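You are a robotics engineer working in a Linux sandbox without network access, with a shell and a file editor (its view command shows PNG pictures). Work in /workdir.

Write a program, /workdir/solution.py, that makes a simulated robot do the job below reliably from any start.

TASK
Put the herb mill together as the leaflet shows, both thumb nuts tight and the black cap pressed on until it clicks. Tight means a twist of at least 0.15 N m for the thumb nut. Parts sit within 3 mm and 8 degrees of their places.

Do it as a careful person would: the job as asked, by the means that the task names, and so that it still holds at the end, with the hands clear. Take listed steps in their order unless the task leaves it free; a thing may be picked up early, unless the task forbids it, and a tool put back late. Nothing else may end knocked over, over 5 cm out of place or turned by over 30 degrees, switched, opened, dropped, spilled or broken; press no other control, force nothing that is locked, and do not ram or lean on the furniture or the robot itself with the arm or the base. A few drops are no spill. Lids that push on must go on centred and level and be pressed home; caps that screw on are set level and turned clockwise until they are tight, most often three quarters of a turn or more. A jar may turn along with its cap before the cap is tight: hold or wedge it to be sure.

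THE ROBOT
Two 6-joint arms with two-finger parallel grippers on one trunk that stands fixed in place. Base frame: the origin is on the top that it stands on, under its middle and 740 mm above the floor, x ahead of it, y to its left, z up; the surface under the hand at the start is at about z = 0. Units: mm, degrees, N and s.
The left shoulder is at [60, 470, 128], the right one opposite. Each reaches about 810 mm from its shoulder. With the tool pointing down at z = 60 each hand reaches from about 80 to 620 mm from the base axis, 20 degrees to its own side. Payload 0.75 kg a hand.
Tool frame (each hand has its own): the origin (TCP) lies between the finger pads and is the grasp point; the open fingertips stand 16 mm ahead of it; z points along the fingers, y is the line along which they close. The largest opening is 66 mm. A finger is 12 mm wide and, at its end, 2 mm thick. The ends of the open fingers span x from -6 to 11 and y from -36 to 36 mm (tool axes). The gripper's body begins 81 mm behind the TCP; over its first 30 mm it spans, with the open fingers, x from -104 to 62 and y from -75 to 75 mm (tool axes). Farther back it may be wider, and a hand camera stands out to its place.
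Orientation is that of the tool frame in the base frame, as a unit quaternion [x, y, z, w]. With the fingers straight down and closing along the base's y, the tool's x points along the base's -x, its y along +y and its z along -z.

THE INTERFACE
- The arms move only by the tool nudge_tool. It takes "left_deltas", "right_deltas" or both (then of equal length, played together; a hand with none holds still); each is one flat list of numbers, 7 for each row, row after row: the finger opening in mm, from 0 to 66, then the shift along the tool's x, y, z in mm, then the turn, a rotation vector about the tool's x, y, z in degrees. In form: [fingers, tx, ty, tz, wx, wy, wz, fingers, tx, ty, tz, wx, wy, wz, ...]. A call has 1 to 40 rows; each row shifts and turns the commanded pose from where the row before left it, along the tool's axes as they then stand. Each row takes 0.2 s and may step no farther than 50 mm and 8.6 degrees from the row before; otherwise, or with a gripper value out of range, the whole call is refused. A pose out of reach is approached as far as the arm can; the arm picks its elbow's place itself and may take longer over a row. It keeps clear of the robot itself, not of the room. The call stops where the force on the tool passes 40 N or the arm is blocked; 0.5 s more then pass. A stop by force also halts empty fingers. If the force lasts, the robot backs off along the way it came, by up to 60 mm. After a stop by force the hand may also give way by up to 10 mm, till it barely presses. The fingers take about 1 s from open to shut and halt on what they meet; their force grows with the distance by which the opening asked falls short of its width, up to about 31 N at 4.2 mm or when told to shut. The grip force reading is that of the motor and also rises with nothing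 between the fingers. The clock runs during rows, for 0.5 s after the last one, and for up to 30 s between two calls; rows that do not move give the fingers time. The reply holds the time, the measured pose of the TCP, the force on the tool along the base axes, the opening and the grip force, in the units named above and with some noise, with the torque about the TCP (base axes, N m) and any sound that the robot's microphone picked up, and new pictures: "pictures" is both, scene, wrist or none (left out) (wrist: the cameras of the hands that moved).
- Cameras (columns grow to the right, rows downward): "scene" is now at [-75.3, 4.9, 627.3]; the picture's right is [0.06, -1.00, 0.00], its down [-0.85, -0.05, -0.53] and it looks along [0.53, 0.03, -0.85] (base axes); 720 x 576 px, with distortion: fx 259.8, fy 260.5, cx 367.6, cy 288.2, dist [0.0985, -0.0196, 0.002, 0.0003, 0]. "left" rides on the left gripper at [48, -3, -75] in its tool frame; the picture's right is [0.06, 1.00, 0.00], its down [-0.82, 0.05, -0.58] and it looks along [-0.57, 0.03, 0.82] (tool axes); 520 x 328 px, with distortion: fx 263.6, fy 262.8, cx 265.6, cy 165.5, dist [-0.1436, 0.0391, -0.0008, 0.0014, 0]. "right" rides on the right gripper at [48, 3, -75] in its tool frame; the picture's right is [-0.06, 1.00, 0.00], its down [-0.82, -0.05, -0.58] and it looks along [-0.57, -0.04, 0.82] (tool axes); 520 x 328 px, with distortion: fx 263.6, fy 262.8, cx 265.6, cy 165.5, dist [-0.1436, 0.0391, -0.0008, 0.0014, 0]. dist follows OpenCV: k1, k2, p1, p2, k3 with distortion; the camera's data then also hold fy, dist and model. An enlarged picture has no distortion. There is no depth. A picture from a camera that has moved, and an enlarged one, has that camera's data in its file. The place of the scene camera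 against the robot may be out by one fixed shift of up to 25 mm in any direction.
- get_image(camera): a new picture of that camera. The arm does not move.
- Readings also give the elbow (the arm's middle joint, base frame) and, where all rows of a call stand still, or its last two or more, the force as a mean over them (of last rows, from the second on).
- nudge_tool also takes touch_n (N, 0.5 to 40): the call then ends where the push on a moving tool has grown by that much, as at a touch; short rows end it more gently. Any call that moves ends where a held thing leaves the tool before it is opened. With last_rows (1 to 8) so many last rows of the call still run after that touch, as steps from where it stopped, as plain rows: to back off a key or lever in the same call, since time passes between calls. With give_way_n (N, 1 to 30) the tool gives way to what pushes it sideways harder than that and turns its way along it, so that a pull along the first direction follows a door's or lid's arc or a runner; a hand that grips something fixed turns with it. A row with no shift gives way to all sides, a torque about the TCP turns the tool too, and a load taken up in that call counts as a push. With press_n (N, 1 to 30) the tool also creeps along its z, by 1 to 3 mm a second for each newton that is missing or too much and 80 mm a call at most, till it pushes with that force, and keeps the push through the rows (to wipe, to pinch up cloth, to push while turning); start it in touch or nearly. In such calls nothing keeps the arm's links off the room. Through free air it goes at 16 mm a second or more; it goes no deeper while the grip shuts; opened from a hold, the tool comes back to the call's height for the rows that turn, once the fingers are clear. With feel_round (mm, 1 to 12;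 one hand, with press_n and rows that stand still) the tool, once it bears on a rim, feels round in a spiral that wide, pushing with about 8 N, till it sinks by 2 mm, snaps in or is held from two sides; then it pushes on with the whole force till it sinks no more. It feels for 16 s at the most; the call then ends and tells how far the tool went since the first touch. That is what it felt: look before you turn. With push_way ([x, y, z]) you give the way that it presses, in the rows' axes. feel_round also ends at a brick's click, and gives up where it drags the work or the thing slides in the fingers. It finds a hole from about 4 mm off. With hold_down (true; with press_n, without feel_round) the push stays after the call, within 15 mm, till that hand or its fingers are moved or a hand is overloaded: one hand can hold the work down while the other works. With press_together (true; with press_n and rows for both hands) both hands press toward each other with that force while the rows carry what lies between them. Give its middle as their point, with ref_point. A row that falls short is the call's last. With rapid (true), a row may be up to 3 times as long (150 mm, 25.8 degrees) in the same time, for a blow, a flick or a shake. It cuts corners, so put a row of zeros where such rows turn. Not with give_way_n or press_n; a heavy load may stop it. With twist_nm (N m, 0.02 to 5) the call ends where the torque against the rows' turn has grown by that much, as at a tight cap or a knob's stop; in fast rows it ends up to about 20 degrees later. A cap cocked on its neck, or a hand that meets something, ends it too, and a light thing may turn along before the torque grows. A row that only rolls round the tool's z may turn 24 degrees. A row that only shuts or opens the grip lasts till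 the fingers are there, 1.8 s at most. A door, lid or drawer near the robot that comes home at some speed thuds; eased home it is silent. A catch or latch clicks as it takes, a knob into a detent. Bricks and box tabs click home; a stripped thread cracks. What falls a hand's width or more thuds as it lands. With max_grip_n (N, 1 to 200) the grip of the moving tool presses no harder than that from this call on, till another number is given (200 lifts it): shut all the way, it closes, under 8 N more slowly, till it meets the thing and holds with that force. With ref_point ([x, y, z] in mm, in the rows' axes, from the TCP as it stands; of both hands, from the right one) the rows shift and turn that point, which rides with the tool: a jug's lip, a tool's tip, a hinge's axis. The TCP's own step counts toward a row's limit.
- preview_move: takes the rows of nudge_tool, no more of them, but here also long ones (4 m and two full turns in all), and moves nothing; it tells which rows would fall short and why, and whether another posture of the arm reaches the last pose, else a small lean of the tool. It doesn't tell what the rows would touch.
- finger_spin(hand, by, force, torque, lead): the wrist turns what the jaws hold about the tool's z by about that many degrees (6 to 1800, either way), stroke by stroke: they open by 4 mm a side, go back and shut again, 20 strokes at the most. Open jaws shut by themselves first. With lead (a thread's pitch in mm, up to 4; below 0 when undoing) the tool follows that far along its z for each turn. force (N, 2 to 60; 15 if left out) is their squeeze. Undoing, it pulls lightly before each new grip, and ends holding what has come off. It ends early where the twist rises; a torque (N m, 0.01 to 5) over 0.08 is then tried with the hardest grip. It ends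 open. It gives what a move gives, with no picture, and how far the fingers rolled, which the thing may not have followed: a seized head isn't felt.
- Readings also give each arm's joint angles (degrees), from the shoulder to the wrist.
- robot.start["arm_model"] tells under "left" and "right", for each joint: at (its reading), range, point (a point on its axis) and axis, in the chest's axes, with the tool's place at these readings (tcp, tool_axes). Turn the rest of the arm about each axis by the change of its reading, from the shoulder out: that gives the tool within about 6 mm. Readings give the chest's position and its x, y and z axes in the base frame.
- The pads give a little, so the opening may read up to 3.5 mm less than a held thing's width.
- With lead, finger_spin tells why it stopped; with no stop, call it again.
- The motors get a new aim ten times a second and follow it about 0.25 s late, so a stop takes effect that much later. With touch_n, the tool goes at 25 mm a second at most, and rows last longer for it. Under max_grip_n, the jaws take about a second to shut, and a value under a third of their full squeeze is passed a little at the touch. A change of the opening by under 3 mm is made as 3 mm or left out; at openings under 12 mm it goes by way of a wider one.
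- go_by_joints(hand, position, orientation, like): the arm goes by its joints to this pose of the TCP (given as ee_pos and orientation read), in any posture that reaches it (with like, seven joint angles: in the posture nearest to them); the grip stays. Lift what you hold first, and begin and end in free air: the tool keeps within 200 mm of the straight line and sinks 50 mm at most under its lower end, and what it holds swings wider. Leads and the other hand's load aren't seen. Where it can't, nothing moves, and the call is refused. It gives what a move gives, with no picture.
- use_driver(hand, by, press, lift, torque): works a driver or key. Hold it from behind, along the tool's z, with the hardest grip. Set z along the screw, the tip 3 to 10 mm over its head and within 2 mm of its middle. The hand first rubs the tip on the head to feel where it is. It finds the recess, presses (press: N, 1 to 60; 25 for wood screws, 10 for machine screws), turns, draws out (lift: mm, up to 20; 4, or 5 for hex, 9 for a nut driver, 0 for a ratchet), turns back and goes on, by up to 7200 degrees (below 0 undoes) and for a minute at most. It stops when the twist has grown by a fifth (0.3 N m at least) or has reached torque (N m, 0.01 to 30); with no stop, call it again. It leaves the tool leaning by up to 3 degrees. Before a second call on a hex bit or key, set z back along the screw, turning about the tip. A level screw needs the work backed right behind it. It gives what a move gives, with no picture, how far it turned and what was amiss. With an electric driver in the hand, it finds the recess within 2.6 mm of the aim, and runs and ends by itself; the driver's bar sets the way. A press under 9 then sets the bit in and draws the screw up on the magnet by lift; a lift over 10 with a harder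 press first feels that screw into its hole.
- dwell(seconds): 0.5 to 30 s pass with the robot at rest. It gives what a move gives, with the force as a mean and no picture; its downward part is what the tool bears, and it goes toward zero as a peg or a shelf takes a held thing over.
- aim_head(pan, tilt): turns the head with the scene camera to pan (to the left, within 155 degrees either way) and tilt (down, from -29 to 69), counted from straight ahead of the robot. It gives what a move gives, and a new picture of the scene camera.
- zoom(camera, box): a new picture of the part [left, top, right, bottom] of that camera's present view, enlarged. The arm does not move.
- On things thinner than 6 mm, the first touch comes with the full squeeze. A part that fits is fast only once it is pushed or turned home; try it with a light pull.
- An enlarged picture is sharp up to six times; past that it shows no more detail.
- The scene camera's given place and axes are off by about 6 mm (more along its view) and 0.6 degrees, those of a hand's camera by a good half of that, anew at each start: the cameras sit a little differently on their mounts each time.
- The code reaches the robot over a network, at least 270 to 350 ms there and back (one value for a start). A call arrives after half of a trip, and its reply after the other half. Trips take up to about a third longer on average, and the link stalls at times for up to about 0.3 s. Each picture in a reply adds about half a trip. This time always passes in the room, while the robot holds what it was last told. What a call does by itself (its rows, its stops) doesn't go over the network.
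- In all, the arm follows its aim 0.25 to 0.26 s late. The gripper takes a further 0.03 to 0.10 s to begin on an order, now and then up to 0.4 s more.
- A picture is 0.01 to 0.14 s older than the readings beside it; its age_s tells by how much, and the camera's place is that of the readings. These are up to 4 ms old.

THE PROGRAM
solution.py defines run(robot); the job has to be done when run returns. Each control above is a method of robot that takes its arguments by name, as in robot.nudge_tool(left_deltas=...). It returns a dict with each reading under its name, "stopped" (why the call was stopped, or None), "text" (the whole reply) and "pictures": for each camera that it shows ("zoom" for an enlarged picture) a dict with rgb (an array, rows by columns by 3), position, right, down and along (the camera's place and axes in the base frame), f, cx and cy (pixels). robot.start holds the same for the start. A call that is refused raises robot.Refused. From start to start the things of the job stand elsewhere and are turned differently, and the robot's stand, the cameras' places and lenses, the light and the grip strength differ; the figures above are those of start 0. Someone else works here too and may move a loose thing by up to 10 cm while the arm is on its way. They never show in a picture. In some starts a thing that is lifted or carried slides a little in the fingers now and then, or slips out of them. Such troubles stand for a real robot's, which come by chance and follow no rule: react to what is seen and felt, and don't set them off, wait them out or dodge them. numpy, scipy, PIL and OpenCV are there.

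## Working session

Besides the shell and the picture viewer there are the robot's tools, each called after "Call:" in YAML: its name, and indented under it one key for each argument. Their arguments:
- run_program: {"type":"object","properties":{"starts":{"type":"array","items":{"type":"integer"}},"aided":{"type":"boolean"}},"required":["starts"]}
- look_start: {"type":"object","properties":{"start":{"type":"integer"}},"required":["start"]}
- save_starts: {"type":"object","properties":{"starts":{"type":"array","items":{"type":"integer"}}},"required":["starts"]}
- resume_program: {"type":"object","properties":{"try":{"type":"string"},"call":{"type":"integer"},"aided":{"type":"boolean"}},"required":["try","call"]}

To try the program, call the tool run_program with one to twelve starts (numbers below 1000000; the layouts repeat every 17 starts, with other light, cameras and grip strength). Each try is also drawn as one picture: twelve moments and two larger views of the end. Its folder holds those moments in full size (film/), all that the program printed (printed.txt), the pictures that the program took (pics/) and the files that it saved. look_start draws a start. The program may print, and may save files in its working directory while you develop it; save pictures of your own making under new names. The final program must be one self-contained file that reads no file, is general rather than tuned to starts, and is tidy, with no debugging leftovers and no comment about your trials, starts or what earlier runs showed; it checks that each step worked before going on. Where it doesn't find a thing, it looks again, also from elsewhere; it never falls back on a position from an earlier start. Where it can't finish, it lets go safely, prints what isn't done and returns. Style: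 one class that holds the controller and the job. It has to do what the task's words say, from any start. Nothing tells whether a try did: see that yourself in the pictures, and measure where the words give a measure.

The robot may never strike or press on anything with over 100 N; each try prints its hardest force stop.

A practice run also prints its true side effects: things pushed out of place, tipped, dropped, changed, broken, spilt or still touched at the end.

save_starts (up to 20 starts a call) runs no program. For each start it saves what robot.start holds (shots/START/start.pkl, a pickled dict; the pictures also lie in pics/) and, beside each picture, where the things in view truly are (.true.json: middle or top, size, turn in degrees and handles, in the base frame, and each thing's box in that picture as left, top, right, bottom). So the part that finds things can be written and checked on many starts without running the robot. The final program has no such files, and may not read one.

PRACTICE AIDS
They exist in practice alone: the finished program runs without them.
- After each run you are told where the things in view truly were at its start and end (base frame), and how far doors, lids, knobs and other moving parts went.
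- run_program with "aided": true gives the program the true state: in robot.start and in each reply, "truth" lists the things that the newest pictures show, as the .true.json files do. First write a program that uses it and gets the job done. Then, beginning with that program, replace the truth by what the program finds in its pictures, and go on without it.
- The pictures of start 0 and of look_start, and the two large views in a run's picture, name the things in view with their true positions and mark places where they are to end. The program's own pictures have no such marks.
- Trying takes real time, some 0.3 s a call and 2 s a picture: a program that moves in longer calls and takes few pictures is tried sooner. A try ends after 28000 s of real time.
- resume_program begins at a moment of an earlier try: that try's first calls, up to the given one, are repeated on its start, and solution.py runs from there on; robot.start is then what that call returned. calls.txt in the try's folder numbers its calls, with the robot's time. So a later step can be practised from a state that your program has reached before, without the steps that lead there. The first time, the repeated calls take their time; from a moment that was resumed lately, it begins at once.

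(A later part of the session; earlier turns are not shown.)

```bash
cd /workdir; ls -la runs/069_start7 runs/069_start7/* | head -30; wc -l dev/src/*; diff -r dev/src dev/src_068 | head -300
```

```text
runs/069_start7:
total 20
drwxr-xr-x   3 agent agent  4096 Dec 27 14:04 .
drwxr-xr-x 221 agent agent 12288 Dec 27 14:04 ..
drwxr-xr-x   2 agent agent  4096 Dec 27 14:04 pics

runs/069_start7/pics:
total 1068
drwxr-xr-x 2 agent agent   4096 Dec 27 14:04 .
drwxr-xr-x 3 agent agent   4096 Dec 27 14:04 ..
-rw-r--r-- 1 agent agent    273 Jan  1  1970 000_left.json
-rw-r--r-- 1 agent agent 247997 Jan  1  1970 000_left.png
-rw-r--r-- 1 agent agent    275 Jan  1  1970 000_right.json
-rw-r--r-- 1 agent agent 262916 Jan  1  1970 000_right.png
-rw-r--r-- 1 agent agent    271 Jan  1  1970 000_scene.json
-rw-r--r-- 1 agent agent 553476 Jan  1  1970 000_scene.png
   188 dev/src/10_geometry.py
   254 dev/src/20_shapes.py
   284 dev/src/30_vision.py
    85 dev/src/40_arm.py
   438 dev/src/50_controller.py
   185 dev/src/60_finding.py
   371 dev/src/70_handling.py
    93 dev/src/80_job.py
   203 dev/src/85_rest.py
   119 dev/src/90_run.py
  2220 total
diff -r dev/src/20_shapes.py dev/src_068/20_shapes.py
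87d86
< BOX_END = np.array([52.5, 0.0, 0.0])    # the middle of the box's rear lower edge
139,146c138,140
< def slot(depth, slope=0.0):
<     """The box's pose with its rear end this far into the mill.
< 
<     With a slope it comes from above and from one side (the left if above 0), and straightens as it goes in.
<     """
<     angle = slope * np.interp(depth, (-30, 0, 8, 36), (21.5, 12.5, 11, 0))
<     aside = -np.tan(np.radians(angle)) * max(0, depth + 6) / 2
<     return frame([depth - 49.5, aside, FLOOR], turn(UP * -angle) @ turn([0, abs(angle), 0])) @ frame(-BOX_END)
---
> def slot(depth):
>     """The box's pose with its rear end this far into the mill."""
>     return frame([depth - 102, 0, FLOOR])
160c154
< def touching_knob(axes, aside=0.0):
---
> def touching_knob(axes):
164d157
<     With the hand aside (to the left if above 0) they are open twice as wide, and one of them touches it.
166,168c159,160
<     tool = gripping(KNOB, axes, -3 if aside else np.clip(4 + 28 * axes[0, 2], 3, 13.5))
<     tool = tool @ frame(LEFT * aside * np.sign(axes[1, 1]))
<     while hull_gap(hand_hull(round(2 * abs(aside))), tool, CLOUDS["box"]) < 0:
---
>     tool = gripping(KNOB, axes, np.clip(4 + 28 * axes[0, 2], 3, 13.5))
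>     while hull_gap(hand_hull(0), tool, CLOUDS["box"]) < 0:
diff -r dev/src/85_rest.py dev/src_068/85_rest.py
33,57c33
<     def sparing_shoulder(self, arm, tools, spare=0.2):
<         """The first pose along a row of the tool's poses that leaves the shoulder so many degrees short of its limit."""
<         room = JOINT_HIGH[0] - self.joints(arm, np.array(tools))[:, 0]
<         at = min(np.interp(spare, room, range(len(tools))), len(tools) - 1.001)
<         return shifted(tools[int(at)], at % 1 * difference(tools[int(at) + 1], tools[int(at)]))
< 
<     def steer(self, arm, offset, depth, slope):
<         """Move the sloping box on and straighten it; it twists in a light grip, as the hand cannot turn with it."""
<         def tool_at(at):
<             tips = offset @ slot(at, slope) @ inverse(arm.held.pose) @ frame(UP * 12)
<             axis = unit(np.cross(AHEAD, tips[:3, 2]))
<             return self.sparing_shoulder(arm, [shifted(tips, np.r_[0, 0, 0, axis * angle]) @ frame(UP * -12)
<                                                for angle in range(0, 21, 4)])
< 
<         end, room = depth, self.surroundings()
<         while end < 46 and self.gap(arm, self.joints(arm, tool_at(end + 2)), room, 12) > 1:
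<             end += 2
<         self.set_fingers(arm, 0, max_grip_n=8)
<         try:
<             depth = self.shove(arm, tool_at, depth, end, 3.5, 7)
<             arm.held.pose = inverse(self.tool(arm)) @ slot(depth, slope)
<         finally:
<             self.set_fingers(arm, 20, max_grip_n=200)
< 
<     def feed(self, arm, depth, slope):
---
>     def feed(self, arm, depth):
59c35
<         nosed, start = frame(axes=turn([0, 0 if slope else 0.7, 0])), -7 - 13 * abs(slope)
---
>         nosed = frame(axes=turn([0, 0.7, 0]))
61c37
<             ready = frame(LEFT * aside) @ slot(start, slope) @ nosed
---
>             ready = frame(LEFT * aside) @ slot(-7) @ nosed
64,72c40,44
<             self.settle(arm, raised(ready, 4) @ inverse(arm.held.pose), carry(arm.held.pose, BOX_END), 1.0)
<             self.descend(arm, ready[2, 3] - 2, 0.5)
<             height = carry(self.load(arm), BOX_END)[2] - FLOOR - 1 if slope else self.height(arm, ready)
<             offset = frame([0, aside, np.clip(height + 0.3, -2, 3)])
<             reached = self.shove(arm, lambda at: offset @ slot(at, slope) @ nosed @ inverse(arm.held.pose),
<                                  start, depth, 3.5, 7)
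<             if reached > min(10, depth - 2):
<                 if slope:
<                     self.steer(arm, offset, reached, slope)
---
>             self.settle(arm, raised(ready, 4) @ inverse(arm.held.pose), carry(arm.held.pose, [52.5, 0, 0]), 1.0)
>             self.descend(arm, FLOOR - 2, 0.5)
>             offset = frame([0, aside, np.clip(self.height(arm, ready) + 0.3, -2, 3)])
>             reached = self.shove(arm, lambda at: offset @ slot(at) @ nosed @ inverse(arm.held.pose), -7, depth, 3.5, 7)
>             if reached > 10:
74c46
<             self.bring(arm, offset @ slot(start - 2, slope), free=False)
---
>             self.bring(arm, offset @ slot(-9), free=False)
78c50
<         """The best way to push the box home from this depth: the hand, its opening, and its pose for each depth."""
---
>         """The best hand for pushing the box home from this depth, and the tool's pose for each depth."""
97,113c69,70
<                         best = Record(arm=arm, opening=0, tool_at=tool_at, cost=cost)
<         return best if best.cost < np.inf else self.plan_side_push(name, depth)
< 
<     def plan_side_push(self, name, depth):
<         """The same for a slot close to the robot: one finger pushes, and the hand leans back over the mill.
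< 
<         At the very end the shoulder is asked for more than it can give, and yields as the finger bears on the box.
<         """
<         def tool_at(at):
<             return self.sparing_shoulder(arm, [slot(at) @ tool for tool in tools], np.interp(at, (80, 90), (0.2, -3)))
< 
<         arm, room = self.arms[int(self.base[1, 3] > 0)], self.surroundings([name])
<         side = SIDES[arm.side]
<         tools = [touching_knob(turn([0, back, 0]) @ pointing(-90 * side, 20 + 0.22 * back)
<                                @ turn(UP * -side * (72 + 2 * back)), 33 * side) for back in range(-10, 43, 4)]
<         if any(self.gap(arm, self.joints(arm, tool_at(at)), room, 66) < 0
<                for at in np.linspace(depth - 6, BOX_DEPTH, 12)):
---
>                         best = Record(arm=arm, tool_at=tool_at, cost=cost)
>         if best.cost == np.inf:
115c72
<         return Record(arm=arm, opening=66, tool_at=tool_at)
---
>         return best.arm, best.tool_at
118c75
<         """Push the box in by its knob, until it goes no farther."""
---
>         """Push the box in by its knob with the shut fingers, until it goes no farther."""
121,122c78
<         plan = self.plan_push(name, depth)
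<         arm, tool_at = plan.arm, plan.tool_at
---
>         arm, tool_at = self.plan_push(name, depth)
126c82
<         self.set_fingers(arm, plan.opening)
---
>         self.set_fingers(arm, 0)
131,132c87
<         miss = carry(seen.pose if seen.quality > 0.55 else box.pose, KNOB) - carry(slot(depth), KNOB)
<         depth, miss = depth + miss[0], frame(miss * [0, 1, 1])
---
>         miss = frame(carry(seen.pose if seen.quality > 0.55 else box.pose, KNOB) - carry(slot(depth), KNOB))
138c93
<         self.let_go(arm, max(plan.opening, 8))
---
>         self.let_go(arm, 8)
143,154d97
<     def box_seats(self, name):
<         """The depths to which the box may be fed into its slot: level if a hand can do that, else on a slope."""
<         def seat(depth, slope):
<             before = slot(-12 - 16 * abs(slope), slope)
<             return Record(pose=slot(depth, slope), depth=depth, slope=slope, cost=150 / depth + 20 * abs(slope),
<                           passes=[before, raised(before, 30), *[slot(at, slope) for at in (-16, -8, 0) if slope]])
< 
<         level = [seat(depth, 0) for depth in (16, 24, 36, 48)]
<         if self.holds(name, level, grasps("box")):
<             return level
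<         return [seat(8, slope * np.sign(-self.base[1, 3])) for slope in np.arange(0.5, 1.11, 0.05)]
< 
158,160c101,105
<             plan = self.fetch(name, self.box_seats(name), grasps("box"))
<             arm, seat = plan.arm, plan.seat
<             self.travel(arm, seat.passes[1] @ inverse(arm.held.pose))
---
>             seats = [seat_at(slot(depth), slot(-12), raised(slot(-12), 30), cost=150 / depth)
>                      for depth in (16, 24, 36, 48)]
>             plan = self.fetch(name, seats, grasps("box"))
>             arm = plan.arm
>             self.travel(arm, plan.seat.passes[1] @ inverse(arm.held.pose))
162,163c107,108
<             self.bring(arm, raised(seat.passes[0], 8), free=False)
<             self.feed(arm, seat.depth, seat.slope)
---
>             self.bring(arm, raised(slot(-12), 8), free=False)
>             self.feed(arm, plan.seat.pose[0, 3] - slot(0)[0, 3])
```

```bash
cd /workdir; cat dev/src_068/85_rest.py; cat dev/src_068/90_run.py
```

```text
    # -------------------------------------- the cap, the box and the crank

    def press_on(self, name):
        """Set the cap on the spindle and press harder and harder until it clicks."""
        arm, seat = self.carry_over(name, grasps("cap"))
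        self.snapped = False
        self.enter(arm, seat, SEATS["cap"][1][0], ("feel",))
        for force in (8, 13, 18, 23, 28, 33):
            if not self.snapped:
                self.follow(arm, [arm.q], push=UP * -force, still=3)
        self.follow(arm, [arm.q], free=False)
        self.let_go(arm, arm.held.grasp.opening)
        if not self.snapped:
            raise Trouble("the cap did not click")
        self.confirm(arm, name, seat)

    def shove(self, arm, tool_at, depth, end, step, limit):
        """Move the box deeper in steps, pushing harder, up to the limit, where it does not give.

        tool_at gives the tool's pose for each depth of the box. Returns the depth that was reached.
        """
        force = 0.0
        while depth < end - 1 and force <= limit:
            goal = min(depth + step, end)
            self.follow(arm, [self.joints(arm, tool_at(goal))], push=AHEAD * force)
            reached = goal + (carry(self.tool(arm), UP * 16) - carry(tool_at(goal), UP * 16))[0]
            force = force + 1.2 if reached < depth + 1.5 else max(0.0, force - 0.1 * max(0, reached - goal))
            depth = reached
        self.follow(arm, [arm.q], free=False)
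        return depth

    def feed(self, arm, depth):
        """Rest the rear end of the held box on the mill's foot, and slide it this far into the slot."""
        nosed = frame(axes=turn([0, 0.7, 0]))
        for aside in (0, 3, -3, 0, 6, -6):
            ready = frame(LEFT * aside) @ slot(-7) @ nosed
            self.bring(arm, raised(ready, 5), free=False)
            self.check_load(arm)
            self.settle(arm, raised(ready, 4) @ inverse(arm.held.pose), carry(arm.held.pose, [52.5, 0, 0]), 1.0)
            self.descend(arm, FLOOR - 2, 0.5)
            offset = frame([0, aside, np.clip(self.height(arm, ready) + 0.3, -2, 3)])
            reached = self.shove(arm, lambda at: offset @ slot(at) @ nosed @ inverse(arm.held.pose), -7, depth, 3.5, 7)
            if reached > 10:
                return
            self.bring(arm, offset @ slot(-9), free=False)
        raise Trouble("the box does not go into its slot")

    def plan_push(self, name, depth):
        """The best hand for pushing the box home from this depth, and the tool's pose for each depth."""
        def course(first, last):
            swing = difference(last, first)[3:]
            return lambda at: slot(at) @ touching_knob(
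                turn(swing * np.clip((at - depth) / max(BOX_DEPTH - depth, 10), 0, 1)) @ first[:3, :3])

        def ranked(arm, at):
            return sorted((self.awkwardness(arm, [slot(at) @ tool], 0, room) + self.misgiving(name, arm, tool), k)
                          for k, tool in enumerate(tools))[:25]

        room, best = self.surroundings([name]), Record(cost=np.inf)
        ways = [pointing(yaw, lean) for yaw, lean in product(range(-105, 106, 15), range(10, 61, 10))]
        tools = [touching_knob(way @ turn(UP * roll)) for way in ways if way[0, 2] < 0.55 for roll in range(0, 360, 90)]
        for arm in self.arms:
            for (near, a), (far, b) in product(ranked(arm, depth - 6), ranked(arm, BOX_DEPTH + 6)):
                cost = near + far + norm(difference(tools[b], tools[a])[3:]) / 15
                if cost < best.cost:
                    tool_at = course(tools[a], tools[b])
                    if self.awkwardness(arm, list(map(tool_at, np.linspace(depth, BOX_DEPTH, 9))), 0, room) < np.inf:
                        best = Record(arm=arm, tool_at=tool_at, cost=cost)
        if best.cost == np.inf:
            raise Stuck("no hand can push the box home")
        return best.arm, best.tool_at

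    def push_home(self, name):
        """Push the box in by its knob with the shut fingers, until it goes no farther."""
        box = self.things[name]
        depth = box.pose[0, 3] - slot(0)[0, 3]
        arm, tool_at = self.plan_push(name, depth)
        limit = min(2.5 + 1.2 * sum(tried.name == name for tried in self.tried), 7)
        self.tried.append(Record(name=name, side=arm.side, way=tool_at(depth)[:3, 2]))
        self.park(self.other(arm))
        self.set_fingers(arm, 0)
        self.travel(arm, tool_at(depth - 6) @ frame(UP * -45))
        view = self.orient(arm, carry(box.pose, CLOUDS["box"]))
        others = view.screens + [(self.assembly(), HOME)]
        seen = refine(view, "box", polish(view, "box", box.pose, 8, 3, others).pose, others, (3, 3, 3, 1, 1, 2))
        miss = frame(carry(seen.pose if seen.quality > 0.55 else box.pose, KNOB) - carry(slot(depth), KNOB))
        self.slide(arm, miss @ tool_at(depth - 6), 4)
        self.settle(arm, miss @ tool_at(depth - 6), UP * 16, 1.5)
        depth = self.shove(arm, lambda at: miss @ tool_at(at), depth - 6, BOX_DEPTH + 8, 7, limit)
        box.pose = slot(min(depth, BOX_DEPTH))
        self.slide(arm, miss @ tool_at(depth - 14), 4, free=False)
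        self.let_go(arm, 8)
        self.set_fingers(arm, 66)
        self.park(arm)
        self.search_slot(name)

    def slide_in(self, name):
        """Feed the box into its slot as far as the hand has room, and push it home."""
        if not in_slot(self.things[name].pose, 8):
            seats = [seat_at(slot(depth), slot(-12), raised(slot(-12), 30), cost=150 / depth)
                     for depth in (16, 24, 36, 48)]
            plan = self.fetch(name, seats, grasps("box"))
            arm = plan.arm
            self.travel(arm, plan.seat.passes[1] @ inverse(arm.held.pose))
            self.orient(arm)
            self.bring(arm, raised(slot(-12), 8), free=False)
            self.feed(arm, plan.seat.pose[0, 3] - slot(0)[0, 3])
            self.let_go(arm, plan.grasp.opening)
        if not in_slot(self.things[name].pose, BOX_DEPTH - 1.5):
            self.push_home(name)
        if name not in self.things or not in_slot(self.things[name].pose, BOX_DEPTH - 1.5):
            raise Trouble("the box is not home")
        self.fitted.append(name)

    def crank_offset(self, seat):
        """Look which way the fitted crank points, and tell the turn that it is short of its seat."""
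        crank = self.things["crank"] = Record(kind="crank", pose=seat)
        view = self.orient(None)
        others = self.in_the_way(view, seat[:3, 3], ["crank"])
        rough = polish(view, "crank", seat, 1, 180, others, seat)
        found = refine(view, "crank", rough.pose, others, (0.6, 0.6, 1, 2, 2, 3))
        if found.quality < 0.5:
            raise Trouble("the crank does not show on the spindle")
        crank.pose = found.pose
        return wrap(heading(seat[:3, 0]) - heading(found.pose[:3, 0]))

    def point_crank(self, again):
        """Turn the crank by its knob until it points as in the leaflet, if it has swung aside."""
        seat = self.seats("crank")[0].pose
        choices = [grasp for grasp in grasps("crank", True) if grasp.width > 20 and slant(grasp.pose) > 140]
        for _ in range(7):
            self.clear_hands()
            offset = self.crank_offset(seat)
            if abs(offset) < 4:
                return
            crank = self.things["crank"]
            arc = [upright([0, 0, 0], angle) for angle in np.linspace(0, np.clip(offset, -60, 60), 13)]
            holds = self.holds("crank", [seat_at(*[swing @ crank.pose for swing in arc[::-4]])], choices)
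            plan = self.best_hold("crank", holds, crank.pose, self.surroundings(["crank"]))
            if not plan:
                raise Stuck("no hand can reach the crank's knob")
            self.approach("crank", plan)
            self.set_fingers(plan.arm, 0)
            self.follow(plan.arm, [self.joints(plan.arm, swing @ self.tool(plan.arm)) for swing in arc], free=False)
            crank.pose = arc[-1] @ crank.pose
            self.let_go(plan.arm, plan.grasp.opening)
        raise Trouble("the crank does not stay as it is turned")

    # ------------------------------------------------------ the whole job

    def put_back(self, arm):
        """Put the held part on a free spot of the table, or else where it was taken from."""
        held = arm.held
        self.lift(arm)
        grasp = Record(pose=inverse(held.pose), opening=held.grasp.opening, cost=0)
        spots = self.free_spots(held.name)[:60]
        stops = [seat_at(upright(spot, yaw) @ stance @ twin, cost=rank / 10 + slant(stance) / 10)
                 for stance in resting(held.kind, held.origin) for rank, spot in enumerate(spots)
                 for yaw in range(0, 360 if period(held.kind, stance) else 1, 30) for twin in twins(held.kind)]
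        poses = [hold.seat.pose for hold in self.holds(held.name, stops, [grasp]) if hold.arm is arm]
        self.put_down(arm, poses[0] if poses else held.origin)

    def withdraw(self, arm):
        """Draw the empty hand back from what it is near, and raise it over all that may lie on the table."""
        room = self.surroundings()
        if self.gap(arm, arm.q, room) < 15:
            self.let_go(arm, min(self.width(arm) + 6, 66) if arm.opening < self.width(arm) - 1.5 else arm.opening)
        start, path = self.tool(arm), []
        least = min(self.gap(arm, arm.q, room), 8) - 1
        for rise in range(10, round(150 - start[2, 3]), 10):
            path.append(self.joints(arm, raised(start, rise)))
            if self.clearance(arm, path[-1], room) < least:
                path.pop()
                break
        if path:
            self.follow(arm, path, free=False)

    def clear_hands(self):
        """Put down whatever is held, and park both arms."""
        for arm in self.arms:
            if arm.held and self.width(arm) < arm.held.grasp.width / 2:
                arm.held = None
            for _ in range(3):
                if arm.held:
                    with suppress(Trouble):
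                        self.put_back(arm)
            if arm.held:
                self.let_go(arm, arm.held.grasp.opening)
            if np.abs(arm.q - PARKED).max() > 4:
                self.withdraw(arm)
                self.park(arm)

    def take_stock(self, name):
        """Find all loose parts anew, and see whether the one in work has come to sit in its place."""
        self.clear_hands()
        pose = self.things[name].pose if name in self.things else None
        if name == "box" and (pose is None or in_slot(pose, -10)):
            self.search_slot(name)
        elif pose is None or pose[2, 3] > 45:
            self.search_mill(name)
        known = dict(self.things)
        self.survey(fallen=True)
        for part in self.loose():
            if part in ORDER and self.things[part] is not known.get(part) or part == name != "box":
                self.examine(part)
        self.find_all(fallen=True)
        if name in self.things and KIND[name] not in ("nut", "box") and (name != "cap" or self.snapped):
            pose = self.things[name].pose
            seat = min((seat.pose for seat in self.seats(name)), key=lambda seat: norm(difference(pose, seat)))
            if norm((pose - seat)[:3, 3]) < 5:
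                with suppress(Trouble):
                    self.confirm(None, name, seat)

    def persist(self, task, step):
        """Carry out a step, starting it afresh where something goes wrong."""
        hopeless = 0
        for attempt in range(ATTEMPTS):
            try:
                return step(attempt > 0)
            except (Trouble, self.robot.Refused, ValueError, LookupError) as trouble:
                print(f"Attempt {attempt + 1} to {task} failed: {trouble}.")
                hopeless += isinstance(trouble, Stuck)
                if hopeless == 3:
                    break
        raise Trouble(f"it was not possible to {task}")

    def prepare(self, again):
        """Find the mill and the parts, and get to know the arms."""
        if "mill" not in self.things:
            self.find_mill()
        elif again:
            self.clear_hands()
        self.survey()
        for arm in self.arms:
            if len(arm.sightings) < 4:
                self.calibrate(arm)
                self.park(arm)
        self.find_all()

    def fit_part(self, name, again):
        if again or name not in self.things:
            self.take_stock(name)
        if name not in self.things:
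            raise Stuck(f"the {name} is nowhere to be seen")
        if name not in self.fitted:
            {"nut": self.screw_on, "cap": self.press_on, "box": self.slide_in}.get(KIND[name], self.set_on)(name)

    def assemble(self):
        self.persist("find the mill and its parts", self.prepare)
        for name in ORDER:
            self.persist(f"fit the {name}", partial(self.fit_part, name))
        self.persist("point the crank as in the leaflet", self.point_crank)

    def work(self):
        try:
            self.assemble()
            print("The herb mill is put together.")
        except Trouble as trouble:
            undone = [name for name in ORDER if name not in self.fitted]
            print(f"Giving up: {trouble}. Parts not fitted: {', '.join(undone) or 'none'}.")
        with suppress(Trouble, self.robot.Refused):
            self.clear_hands()


def run(robot):
    MillAssembler(robot).work()
```

View /workdir/runs/069_start7/pics/000_scene.png

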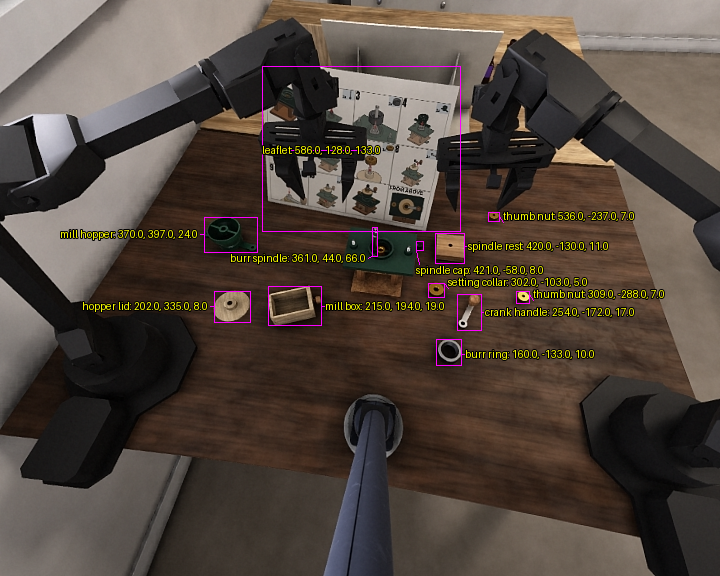

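```bash
cd /workdir; cat dev/src_068/20_shapes.py; ls runs | grep -E "start(7|24|41|58|75|92|109|126)$"; ls runs | grep -E "start(8|25|42|59|76|93|110|127|144)$"
```

```text
# ------------------------------------------------- the mill and its parts

STUD_Y, SPINDLE_TOP, FLOOR, PLATE, REST_TOP = 60.0, 168.0, 7.0, 67.1, 22.0
ORDER = ["spindle", "ring", "hopper", "first nut", "second nut", "lid", "collar", "crank", "cap", "box"]
KIND = {"hopper": "hopper", "box": "box", "lid": "lid", "spindle rest": "rest", "crank": "crank", "ring": "ring",
        "spindle": "spindle", "collar": "collar", "first nut": "nut", "second nut": "nut", "cap": "cap"}
LIKENESS = {"hopper": 0.7, "box": 0.72, "lid": 0.68, "rest": 0.74, "crank": 0.73, "ring": 0.7, "spindle": 0.73,
            "collar": 0.73, "nut": 0.74, "cap": 0.77}      # the least share of a thing's edges that must fit
EVIDENCE = {"hopper": 250, "box": 200, "lid": 100, "crank": 130, "ring": 80, "spindle": 70,
            "collar": 60, "nut": 33, "cap": 38}      # the least evidence for a fallen part


def mill_lofts():
    corner = np.arctan2(76, 54)
    angle = np.r_[np.linspace(-corner, corner, 13)[:-1], np.linspace(corner, np.pi - corner, 9)[:-1]]
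    ways = np.c_[np.cos(np.r_[angle, angle + np.pi]), np.sin(np.r_[angle, angle + np.pi])]
    rim = 1 / np.max(np.abs(ways) / [54, 76], 1)[:, None]
    plate = np.array([np.c_[ways * r, np.full(len(ways), z)] for r, z in (
        (19.5, 57.9), (rim, 57.9), (rim, 67.1), (27.9, 67.1), (27.9, 74.5), (24.5, 74.5), (23.5, 73.5),
        (23.5, 67.4), (19.5, 67.4), (19.5, 57.9))])
    wall = block(-49.5, 50, 30.1, 44.7, 6.5, 57.9)
    stud = lathe([(8.6, 67.1), (8.1, 75.3), (3.1, 75.3), (3.1, 87.4), (2.5, 88), (0, 88)], (0, STUD_Y), 24)
    return [plate, wall, mirrored(wall), stud, mirrored(stud), block(-77.9, 55.8, -56, 56, 0, 6.5),
            block(-11.9, 11.9, -78.2, 78.2, 0, 2.1), block(-49.5, -39, -30.1, 30.1, 48, 57.9),
            lathe([(9.3, 50), (9.3, 67.8), (5.6, 67.8), (3.8, 66), (3.8, 50)], sides=32)]


def spindle_lofts():
    return [lathe([(0, 0), (2.7, 0), (3.7, 1), (3.7, 15.1), (14.9, 15.1), (6.1, 35.4), (4.8, 35.4), (4.8, 92.6),
                   (4.1, 93.4), (0, 93.4)], sides=32),
            lathe([(4.5, 93.4), (4.5, 105.1), (3, 106.4), (0, 106.4)], sides=6, phase=30),
            lathe([(3, 106.4), (3, 114), (2, 115), (0, 115)], sides=24)]


def hopper_lofts():
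    ear = prism(tongue(25, STUD_Y, 9.55), 0, 5.9)
    hole = lathe([(3.21, 5.91), (3.2, 5.91), (3.2, 0)], (STUD_Y, 0), 20)
    bridge = block(9.3, 34, -2.8, 2.8, 42, 45.7)
    return [lathe([(25, 0), (28.1, 0), (28.1, 12.1), (20.7, 12.4), (36.1, 35.9), (36.1, 48), (33.1, 48),
                   (33.1, 35.9), (17.7, 12.4), (25, 0)]),
            lathe([(4.9, 36), (10.3, 36), (10.3, 48), (4.9, 48), (4.9, 36)], sides=24),
            *[loft * [s, s, 1] for loft in (ear, hole, bridge) for s in (1, -1)]]


def crank_lofts():
    return [lathe([(0, 0), (9.1, 0), (9.1, 12), (0, 12)], sides=32), block(7, 65.2, -5.6, 5.6, 0.1, 3.1),
            lathe([(4.56, 12.01), (4.55, 12.01), (4.55, 9)], sides=6, phase=30),
            lathe([(5.9, 3.1), (5.9, 8.6), (10.85, 17.3), (10.85, 28), (6, 33), (0, 33)], (57.6, 0), 32)]


def box_lofts():
    def ring(front, back, side, cut, z):
        return [(front, -side, z), (back - 2.3 * cut, -side, z), (back, cut - side, z), (back, side - cut, z),
                (back - 2.3 * cut, side, z), (front, side, z)]

    knob = lathe([(0, -52.5), (7.1, -52.5), (7.7, -51.9), (7.7, -42.6), (3.8, -42.6), (3.8, -35.5)], (0, 20), 20)
    return [closed(*[ring(-35.5, 52.5, 29, 2.6, z) for z in (0, 38)],
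                   *[ring(-27.3, 46.6, 24.9, 0.1, z) for z in (38, 4.8)]), knob[..., [2, 0, 1]]]


def leaflet_lofts():
    return [closed(oblong(-96, -93, -210, 210, 1), oblong(53, 56, -210, 210, 265)), block(-90, 96, -210, 210, 0, 2)]


LOFTS = {
    "mill": mill_lofts(), "leaflet": leaflet_lofts(), "spindle": spindle_lofts(), "hopper": hopper_lofts(),
    "crank": crank_lofts(), "box": box_lofts(),
    "rest": [block(-32, 32, -32, 32, 0, REST_TOP), lathe([(4.51, 22.01), (4.5, 22.01), (4.5, 17)])],
    "ring": [lathe([(16.5, 0), (23, 0), (23, 19), (22, 20), (17.4, 20), (12.9, 11.8), (16.5, 0)])],
    "nut": [lathe([(3.85, 0), (7.2, 0), (7.2, 4.3), (11.6, 4.3), (11.6, 14), (3.2, 14), (3.2, 0.7), (3.85, 0)])],
    "lid": [lathe([(5.2, 0), (37, 0), (37, 3), (12.1, 3), (12.1, 15), (5.2, 15), (5.2, 0)])],
    "collar": [lathe([(5.15, 0), (16.3, 0), (16.3, 10), (6.3, 10), (5.15, 8.8), (5.15, 0)])],
    "cap": [lathe([(3.1, 5), (3.1, 1.1), (4.2, 0), (8.8, 0), (8.8, 11.4), (5, 15), (0, 15)])],
}
SHAPES = {kind: solid(lofts, {"mill": 1.5, "leaflet": 4}.get(kind, 1)) for kind, lofts in LOFTS.items()}
SPACING = {kind: {"mill": 4.5, "leaflet": 10}.get(kind, 3) for kind in SHAPES}
CLOUDS = {kind: surface(shape, SPACING[kind]) for kind, shape in SHAPES.items()}
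# For each part that is held about its axis: the width there, the height of the grip from above and from
# below, the lowest height for the fingertips, and the best lean of the hand (below 0 its camera is on top).
GRIPS = {"spindle": (9.6, 66, 66, 45, 24), "ring": (46, 15, 4, 8.6, 16), "hopper": (20.6, 43.5, 6, 36, -16),
         "nut": (23.2, 9, 7.5, 3.5, 0), "lid": (24.2, 10, 7, 4.4, -24), "collar": (33.3, 6.5, 3.5, 1.4, -24),
         "crank": (16, 7.5, 4, 1.6, -24), "cap": (17.5, 8, 3.5, 2, -24)}
# The height of each part in its place, and the heights above that at which it meets a hole or a pin.
SEATS = {"spindle": (52.7, [15.1]), "ring": (67.5, [100, 7]), "hopper": (76, [56, 12]), "nut": (82, [6]),
         "lid": (124, [44]), "collar": (139, [29]), "crank": (149, [19, 10]), "cap": (161, [7])}
BOX_DEPTH = 88.0    # how far the box goes into the mill
KNOB = np.array([-53.0, 0.0, 20.0])     # the end of the box's knob
CRANK_KNOB = np.array([57.6, 0.0, 22.6])    # the middle of the crank's knob
STROKE = 40.0       # how far the fingers can turn a nut beside the hopper
TWIST = 0.19        # N m that a nut has to withstand; 0.15 counts as tight
PERIOD = {"box": 360, "crank": 360, "leaflet": 360, "hopper": 180, "rest": 90}     # of the looks of what is not round


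# ------------------------------------------------------------ the gripper

def finger_rings(opening, thickness):
    return np.array([[(-33, 7, -54), (36, 7, -54), (36, 21, -54), (-33, 21, -54)],
                     [(-15.6, 3.1, -14), (15.5, 3.1, -14), (15.5, thickness[0], -14), (-15.6, thickness[1], -14)],
                     [(-4.5, 0, 16), (5.7, 0, 16), (5.7, thickness[2], 16), (-4.5, thickness[2], 16)]]
                    ) + [0, opening / 2, 0]


def finger_solid(opening):
    """The fingers as their own camera sees them; only the edges near the tips are kept."""
    finger = closed(*finger_rings(opening, (5.7, 14.9, 0.55)))
    shape = solid([finger, mirrored(finger)], 0.7)
    near = shape.points[:, 2] > -13.9
    for field in ("points", "along", "left", "right", "crease", "length"):
        setattr(shape, field, getattr(shape, field)[near])
    return shape


@lru_cache(maxsize=None)
def hand_hull(opening):
    """Six-sided blocks that enclose the hand, as planes in the tool's frame; its body has room to spare."""
    rings = finger_rings(opening, (11.5, 11.5, 2))
    rail = [[(-x, y, -103), (-x, y, -79), (x, y, -79), (x, y, -103)] for x, y in ((36, 0), (26, 77))]
    carriage = block(-28, 28, opening / 2, opening / 2 + 28, -79, -52)
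    half = [closed(*rings[:2]), closed(*rings[1:]), carriage, closed(*rail)]
    lofts = [*half, *map(mirrored, half), block(30, 71, -17, 17, -107, -69),
             block(-113, -30, -28, 28, -159, -95), block(-43, 43, -41, 41, -240, -103)]
    shape = solid(lofts, 1000)
    keep = np.tile(np.isin(np.arange(12), (0, 4, 5, 6, 7, 8)), len(lofts))
    normals = shape.normals[keep]
    return Record(normals=normals.astype(np.float32),
                  corners=np.concatenate([loft[1:3].reshape(-1, 3) for loft in lofts]),
                  levels=np.max(shape.faces[keep] @ normals[..., None], (1, 2)).astype(np.float32))


def hull_gap(hull, pose, cloud):
    """How far the hull, at the pose, keeps from the points."""
    points = (cloud - pose[:3, 3].astype(np.float32)) @ pose[:3, :3].astype(np.float32)
    points = points[np.all((points > hull.corners.min(0) - 30) & (points < hull.corners.max(0) + 30), 1)]
    heights = hull.normals @ points.T - hull.levels[:, None]
    return float(heights.reshape(len(heights) // 6, 6, -1).max(1).min(initial=30))


def slot(depth):
    """The box's pose with its rear end this far into the mill."""
    return frame([depth - 102, 0, FLOOR])


def in_slot(pose, depth):
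    """Whether a box in this pose is in its slot, at least so deep."""
    straight = abs(heading(pose[:3, 0])) < 12 and slant(pose) < 12
    return straight and slot(depth)[0, 3] < pose[0, 3] < 0 and abs(pose[1, 3]) < 8


def gripping(place, axes, past):
    """The tool's pose with the fingertips this far past a place."""
    return frame(place + axes[:, 2] * (past - 16), axes)


def touching_knob(axes):
    """The pose, in the box's frame, in which the shut fingers touch the end of its knob.

    Fingers that lean toward it lie against it with their sides, so that their thin tips do not dig in.
    """
    tool = gripping(KNOB, axes, np.clip(4 + 28 * axes[0, 2], 3, 13.5))
    while hull_gap(hand_hull(0), tool, CLOUDS["box"]) < 0:
        tool = frame([-1, 0, 0]) @ tool
    return tool


def seat_at(pose, *passes, cost=0):
    return Record(pose=pose, passes=passes, cost=cost)


def period(kind, pose):
    """The turn on the table after which a thing looks the same again; 0 if every turn does."""
    return PERIOD.get(kind, 0) if abs(pose[2, 2]) > 0.98 else 360


def twins(kind):
    """The turns about its own axis that leave a round part as it is."""
    return np.array([HOME] if kind in PERIOD else [upright([0, 0, 0], yaw) for yaw in range(0, 360, 15)])


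@lru_cache(maxsize=None)
def stances(kind):
    """The poses in which a part can rest on the table and that look unlike each other, the upright one first."""
    found, cloud = [HOME], CLOUDS[kind]
    faces = np.unique(ConvexHull(SHAPES[kind].faces.reshape(-1, 3)).equations.round(4), axis=0)
    heights = -(faces[:, :3] @ cloud.mean(0) + faces[:, 3])
    for face, height in sorted(zip(faces, heights), key=lambda entry: entry[1]):
        foot, down = cloud.mean(0) + height * face[:3], unit(face[:3])
        if kind not in PERIOD:
            down = np.array([norm(down[:2]), 0, down[2]])
        axes = turn([0, 180 - slant(frame(axes=np.tile(down, (3, 1)))), 0]) @ turn(UP * -heading(down))
        if np.all(faces[:, :3] @ foot + faces[:, 3] < 0.02) and all(axes[2] @ other[2, :3] < 0.95 for other in found):
            found.append(frame(UP * -(cloud @ axes[2]).min(), axes))
    return [stance for stance in found if stance[2, 3] < 54 and abs(wrap(slant(stance), 90)) < 35
            and (kind != "collar" or slant(stance) < 170)]      # the collar is the same either way up


def resting(kind, pose):
    """The steady stances to put a part down in that lead no farther from upright than its pose is."""
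    if kind == "spindle":       # it topples from its tip
        return stances(kind)[1:]
    return [stance for stance in stances(kind)
            if slant(stance) < slant(pose) + 20 and (70 < slant(stance) < 100 or abs(stance[2, 2]) > 0.85)]


def box_grasps(fallen):
    """Grasps across the box, and on its front wall."""
    for lean, yaw in product(range(-175, 176, 7), (0, 180)):
        steep = max(0, min(abs(lean), 180 - abs(lean)) - 40) / 15
        if abs(lean) < 65:
            yield from ((gripping([x, 0, 26], pointing(yaw, lean), 8), 58, 66, steep) for x in (-28, -16))
            yield from ((gripping([-31.4, y, 34.5], pointing(yaw + 90, lean), 4), 8.2, 20, 2 + steep)
                        for y in (-14, 0, 14))
        elif fallen:
            yield gripping([-16, 0, 12], pointing(yaw, lean), 6), 58, 66, steep


def round_grasps(kind, fallen):
    """Grasps across a part's axis; to right a fallen part, also from its side and from below."""
    width, above, below, floor, best = GRIPS[kind]
    yaws = {"crank": range(30, 360, 60), "hopper": range(0, 360, 15)}.get(kind, [0])    # the crank's hub has six flats
    ways = [(range(0, 57, 8), yaws, width, UP * above, above - floor)]
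    if fallen:
        ways += [((48, 56) * (floor > 2), yaws, width, UP * above, above - 1.5),
                 ((90,), yaws, width, UP * (above + below) / 2, np.inf),
                 ((116, 124, 132, 140, 160, 180), yaws, 56.2 if kind == "hopper" else width, UP * below,
                  min(CLOUDS[kind][:, 2].max() - below - 1.5, 9))]
    if fallen and kind == "crank":
        ways += [(range(0, 181, 12), range(0, 360, 30), 21.7, CRANK_KNOB, 9)]
    for leans, yaws, width, place, room in ways:
        for lean, yaw in product(leans, yaws):
            across, along = np.sin(np.radians(lean)), abs(np.cos(np.radians(lean)))
            past = min((room - 5.7 * across) / along,
                       max((width / 2 - 1.5 - 5.7 * along) / across, 4) if across > 0.7 else 16)
            for way in {lean, -lean}:
                yield (gripping(place, pointing(yaw, way), past), width, min(width + 14, 66),
                       min(abs(way - best), 80) / 20 + (lean > 45) + 0.2 * max(0, 4 - past))


@lru_cache(maxsize=None)
def grasps(kind, fallen=False):
    """The ways to hold a part: the tool's pose in the part's frame, the width held and the opening before."""
    cloud, usable = CLOUDS[kind].astype(np.float32), []
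    for pose, width, opening, cost in box_grasps(fallen) if kind == "box" else round_grasps(kind, fallen):
        if all(hull_gap(hand_hull(opening), pose @ frame(UP * -back), cloud) > 0.8 for back in (0, 12, 25)):
            cramped = max(0, 6 - hull_gap(hand_hull(opening + 2), raised(pose, 5), cloud))
            usable.append(Record(pose=pose, width=width, opening=opening, cost=cost + 0.5 * cramped))
    return usable
018_start7
047_start24
053_start7
055_start58
061_start75
063_start7
069_start7
010_start8
011_start8
017_start8
018_start8
048_start25
054_start8
055_start59
061_start76
064_start110
064_start127
064_start144
064_start93
065_start93
066_start93
067_start8
```

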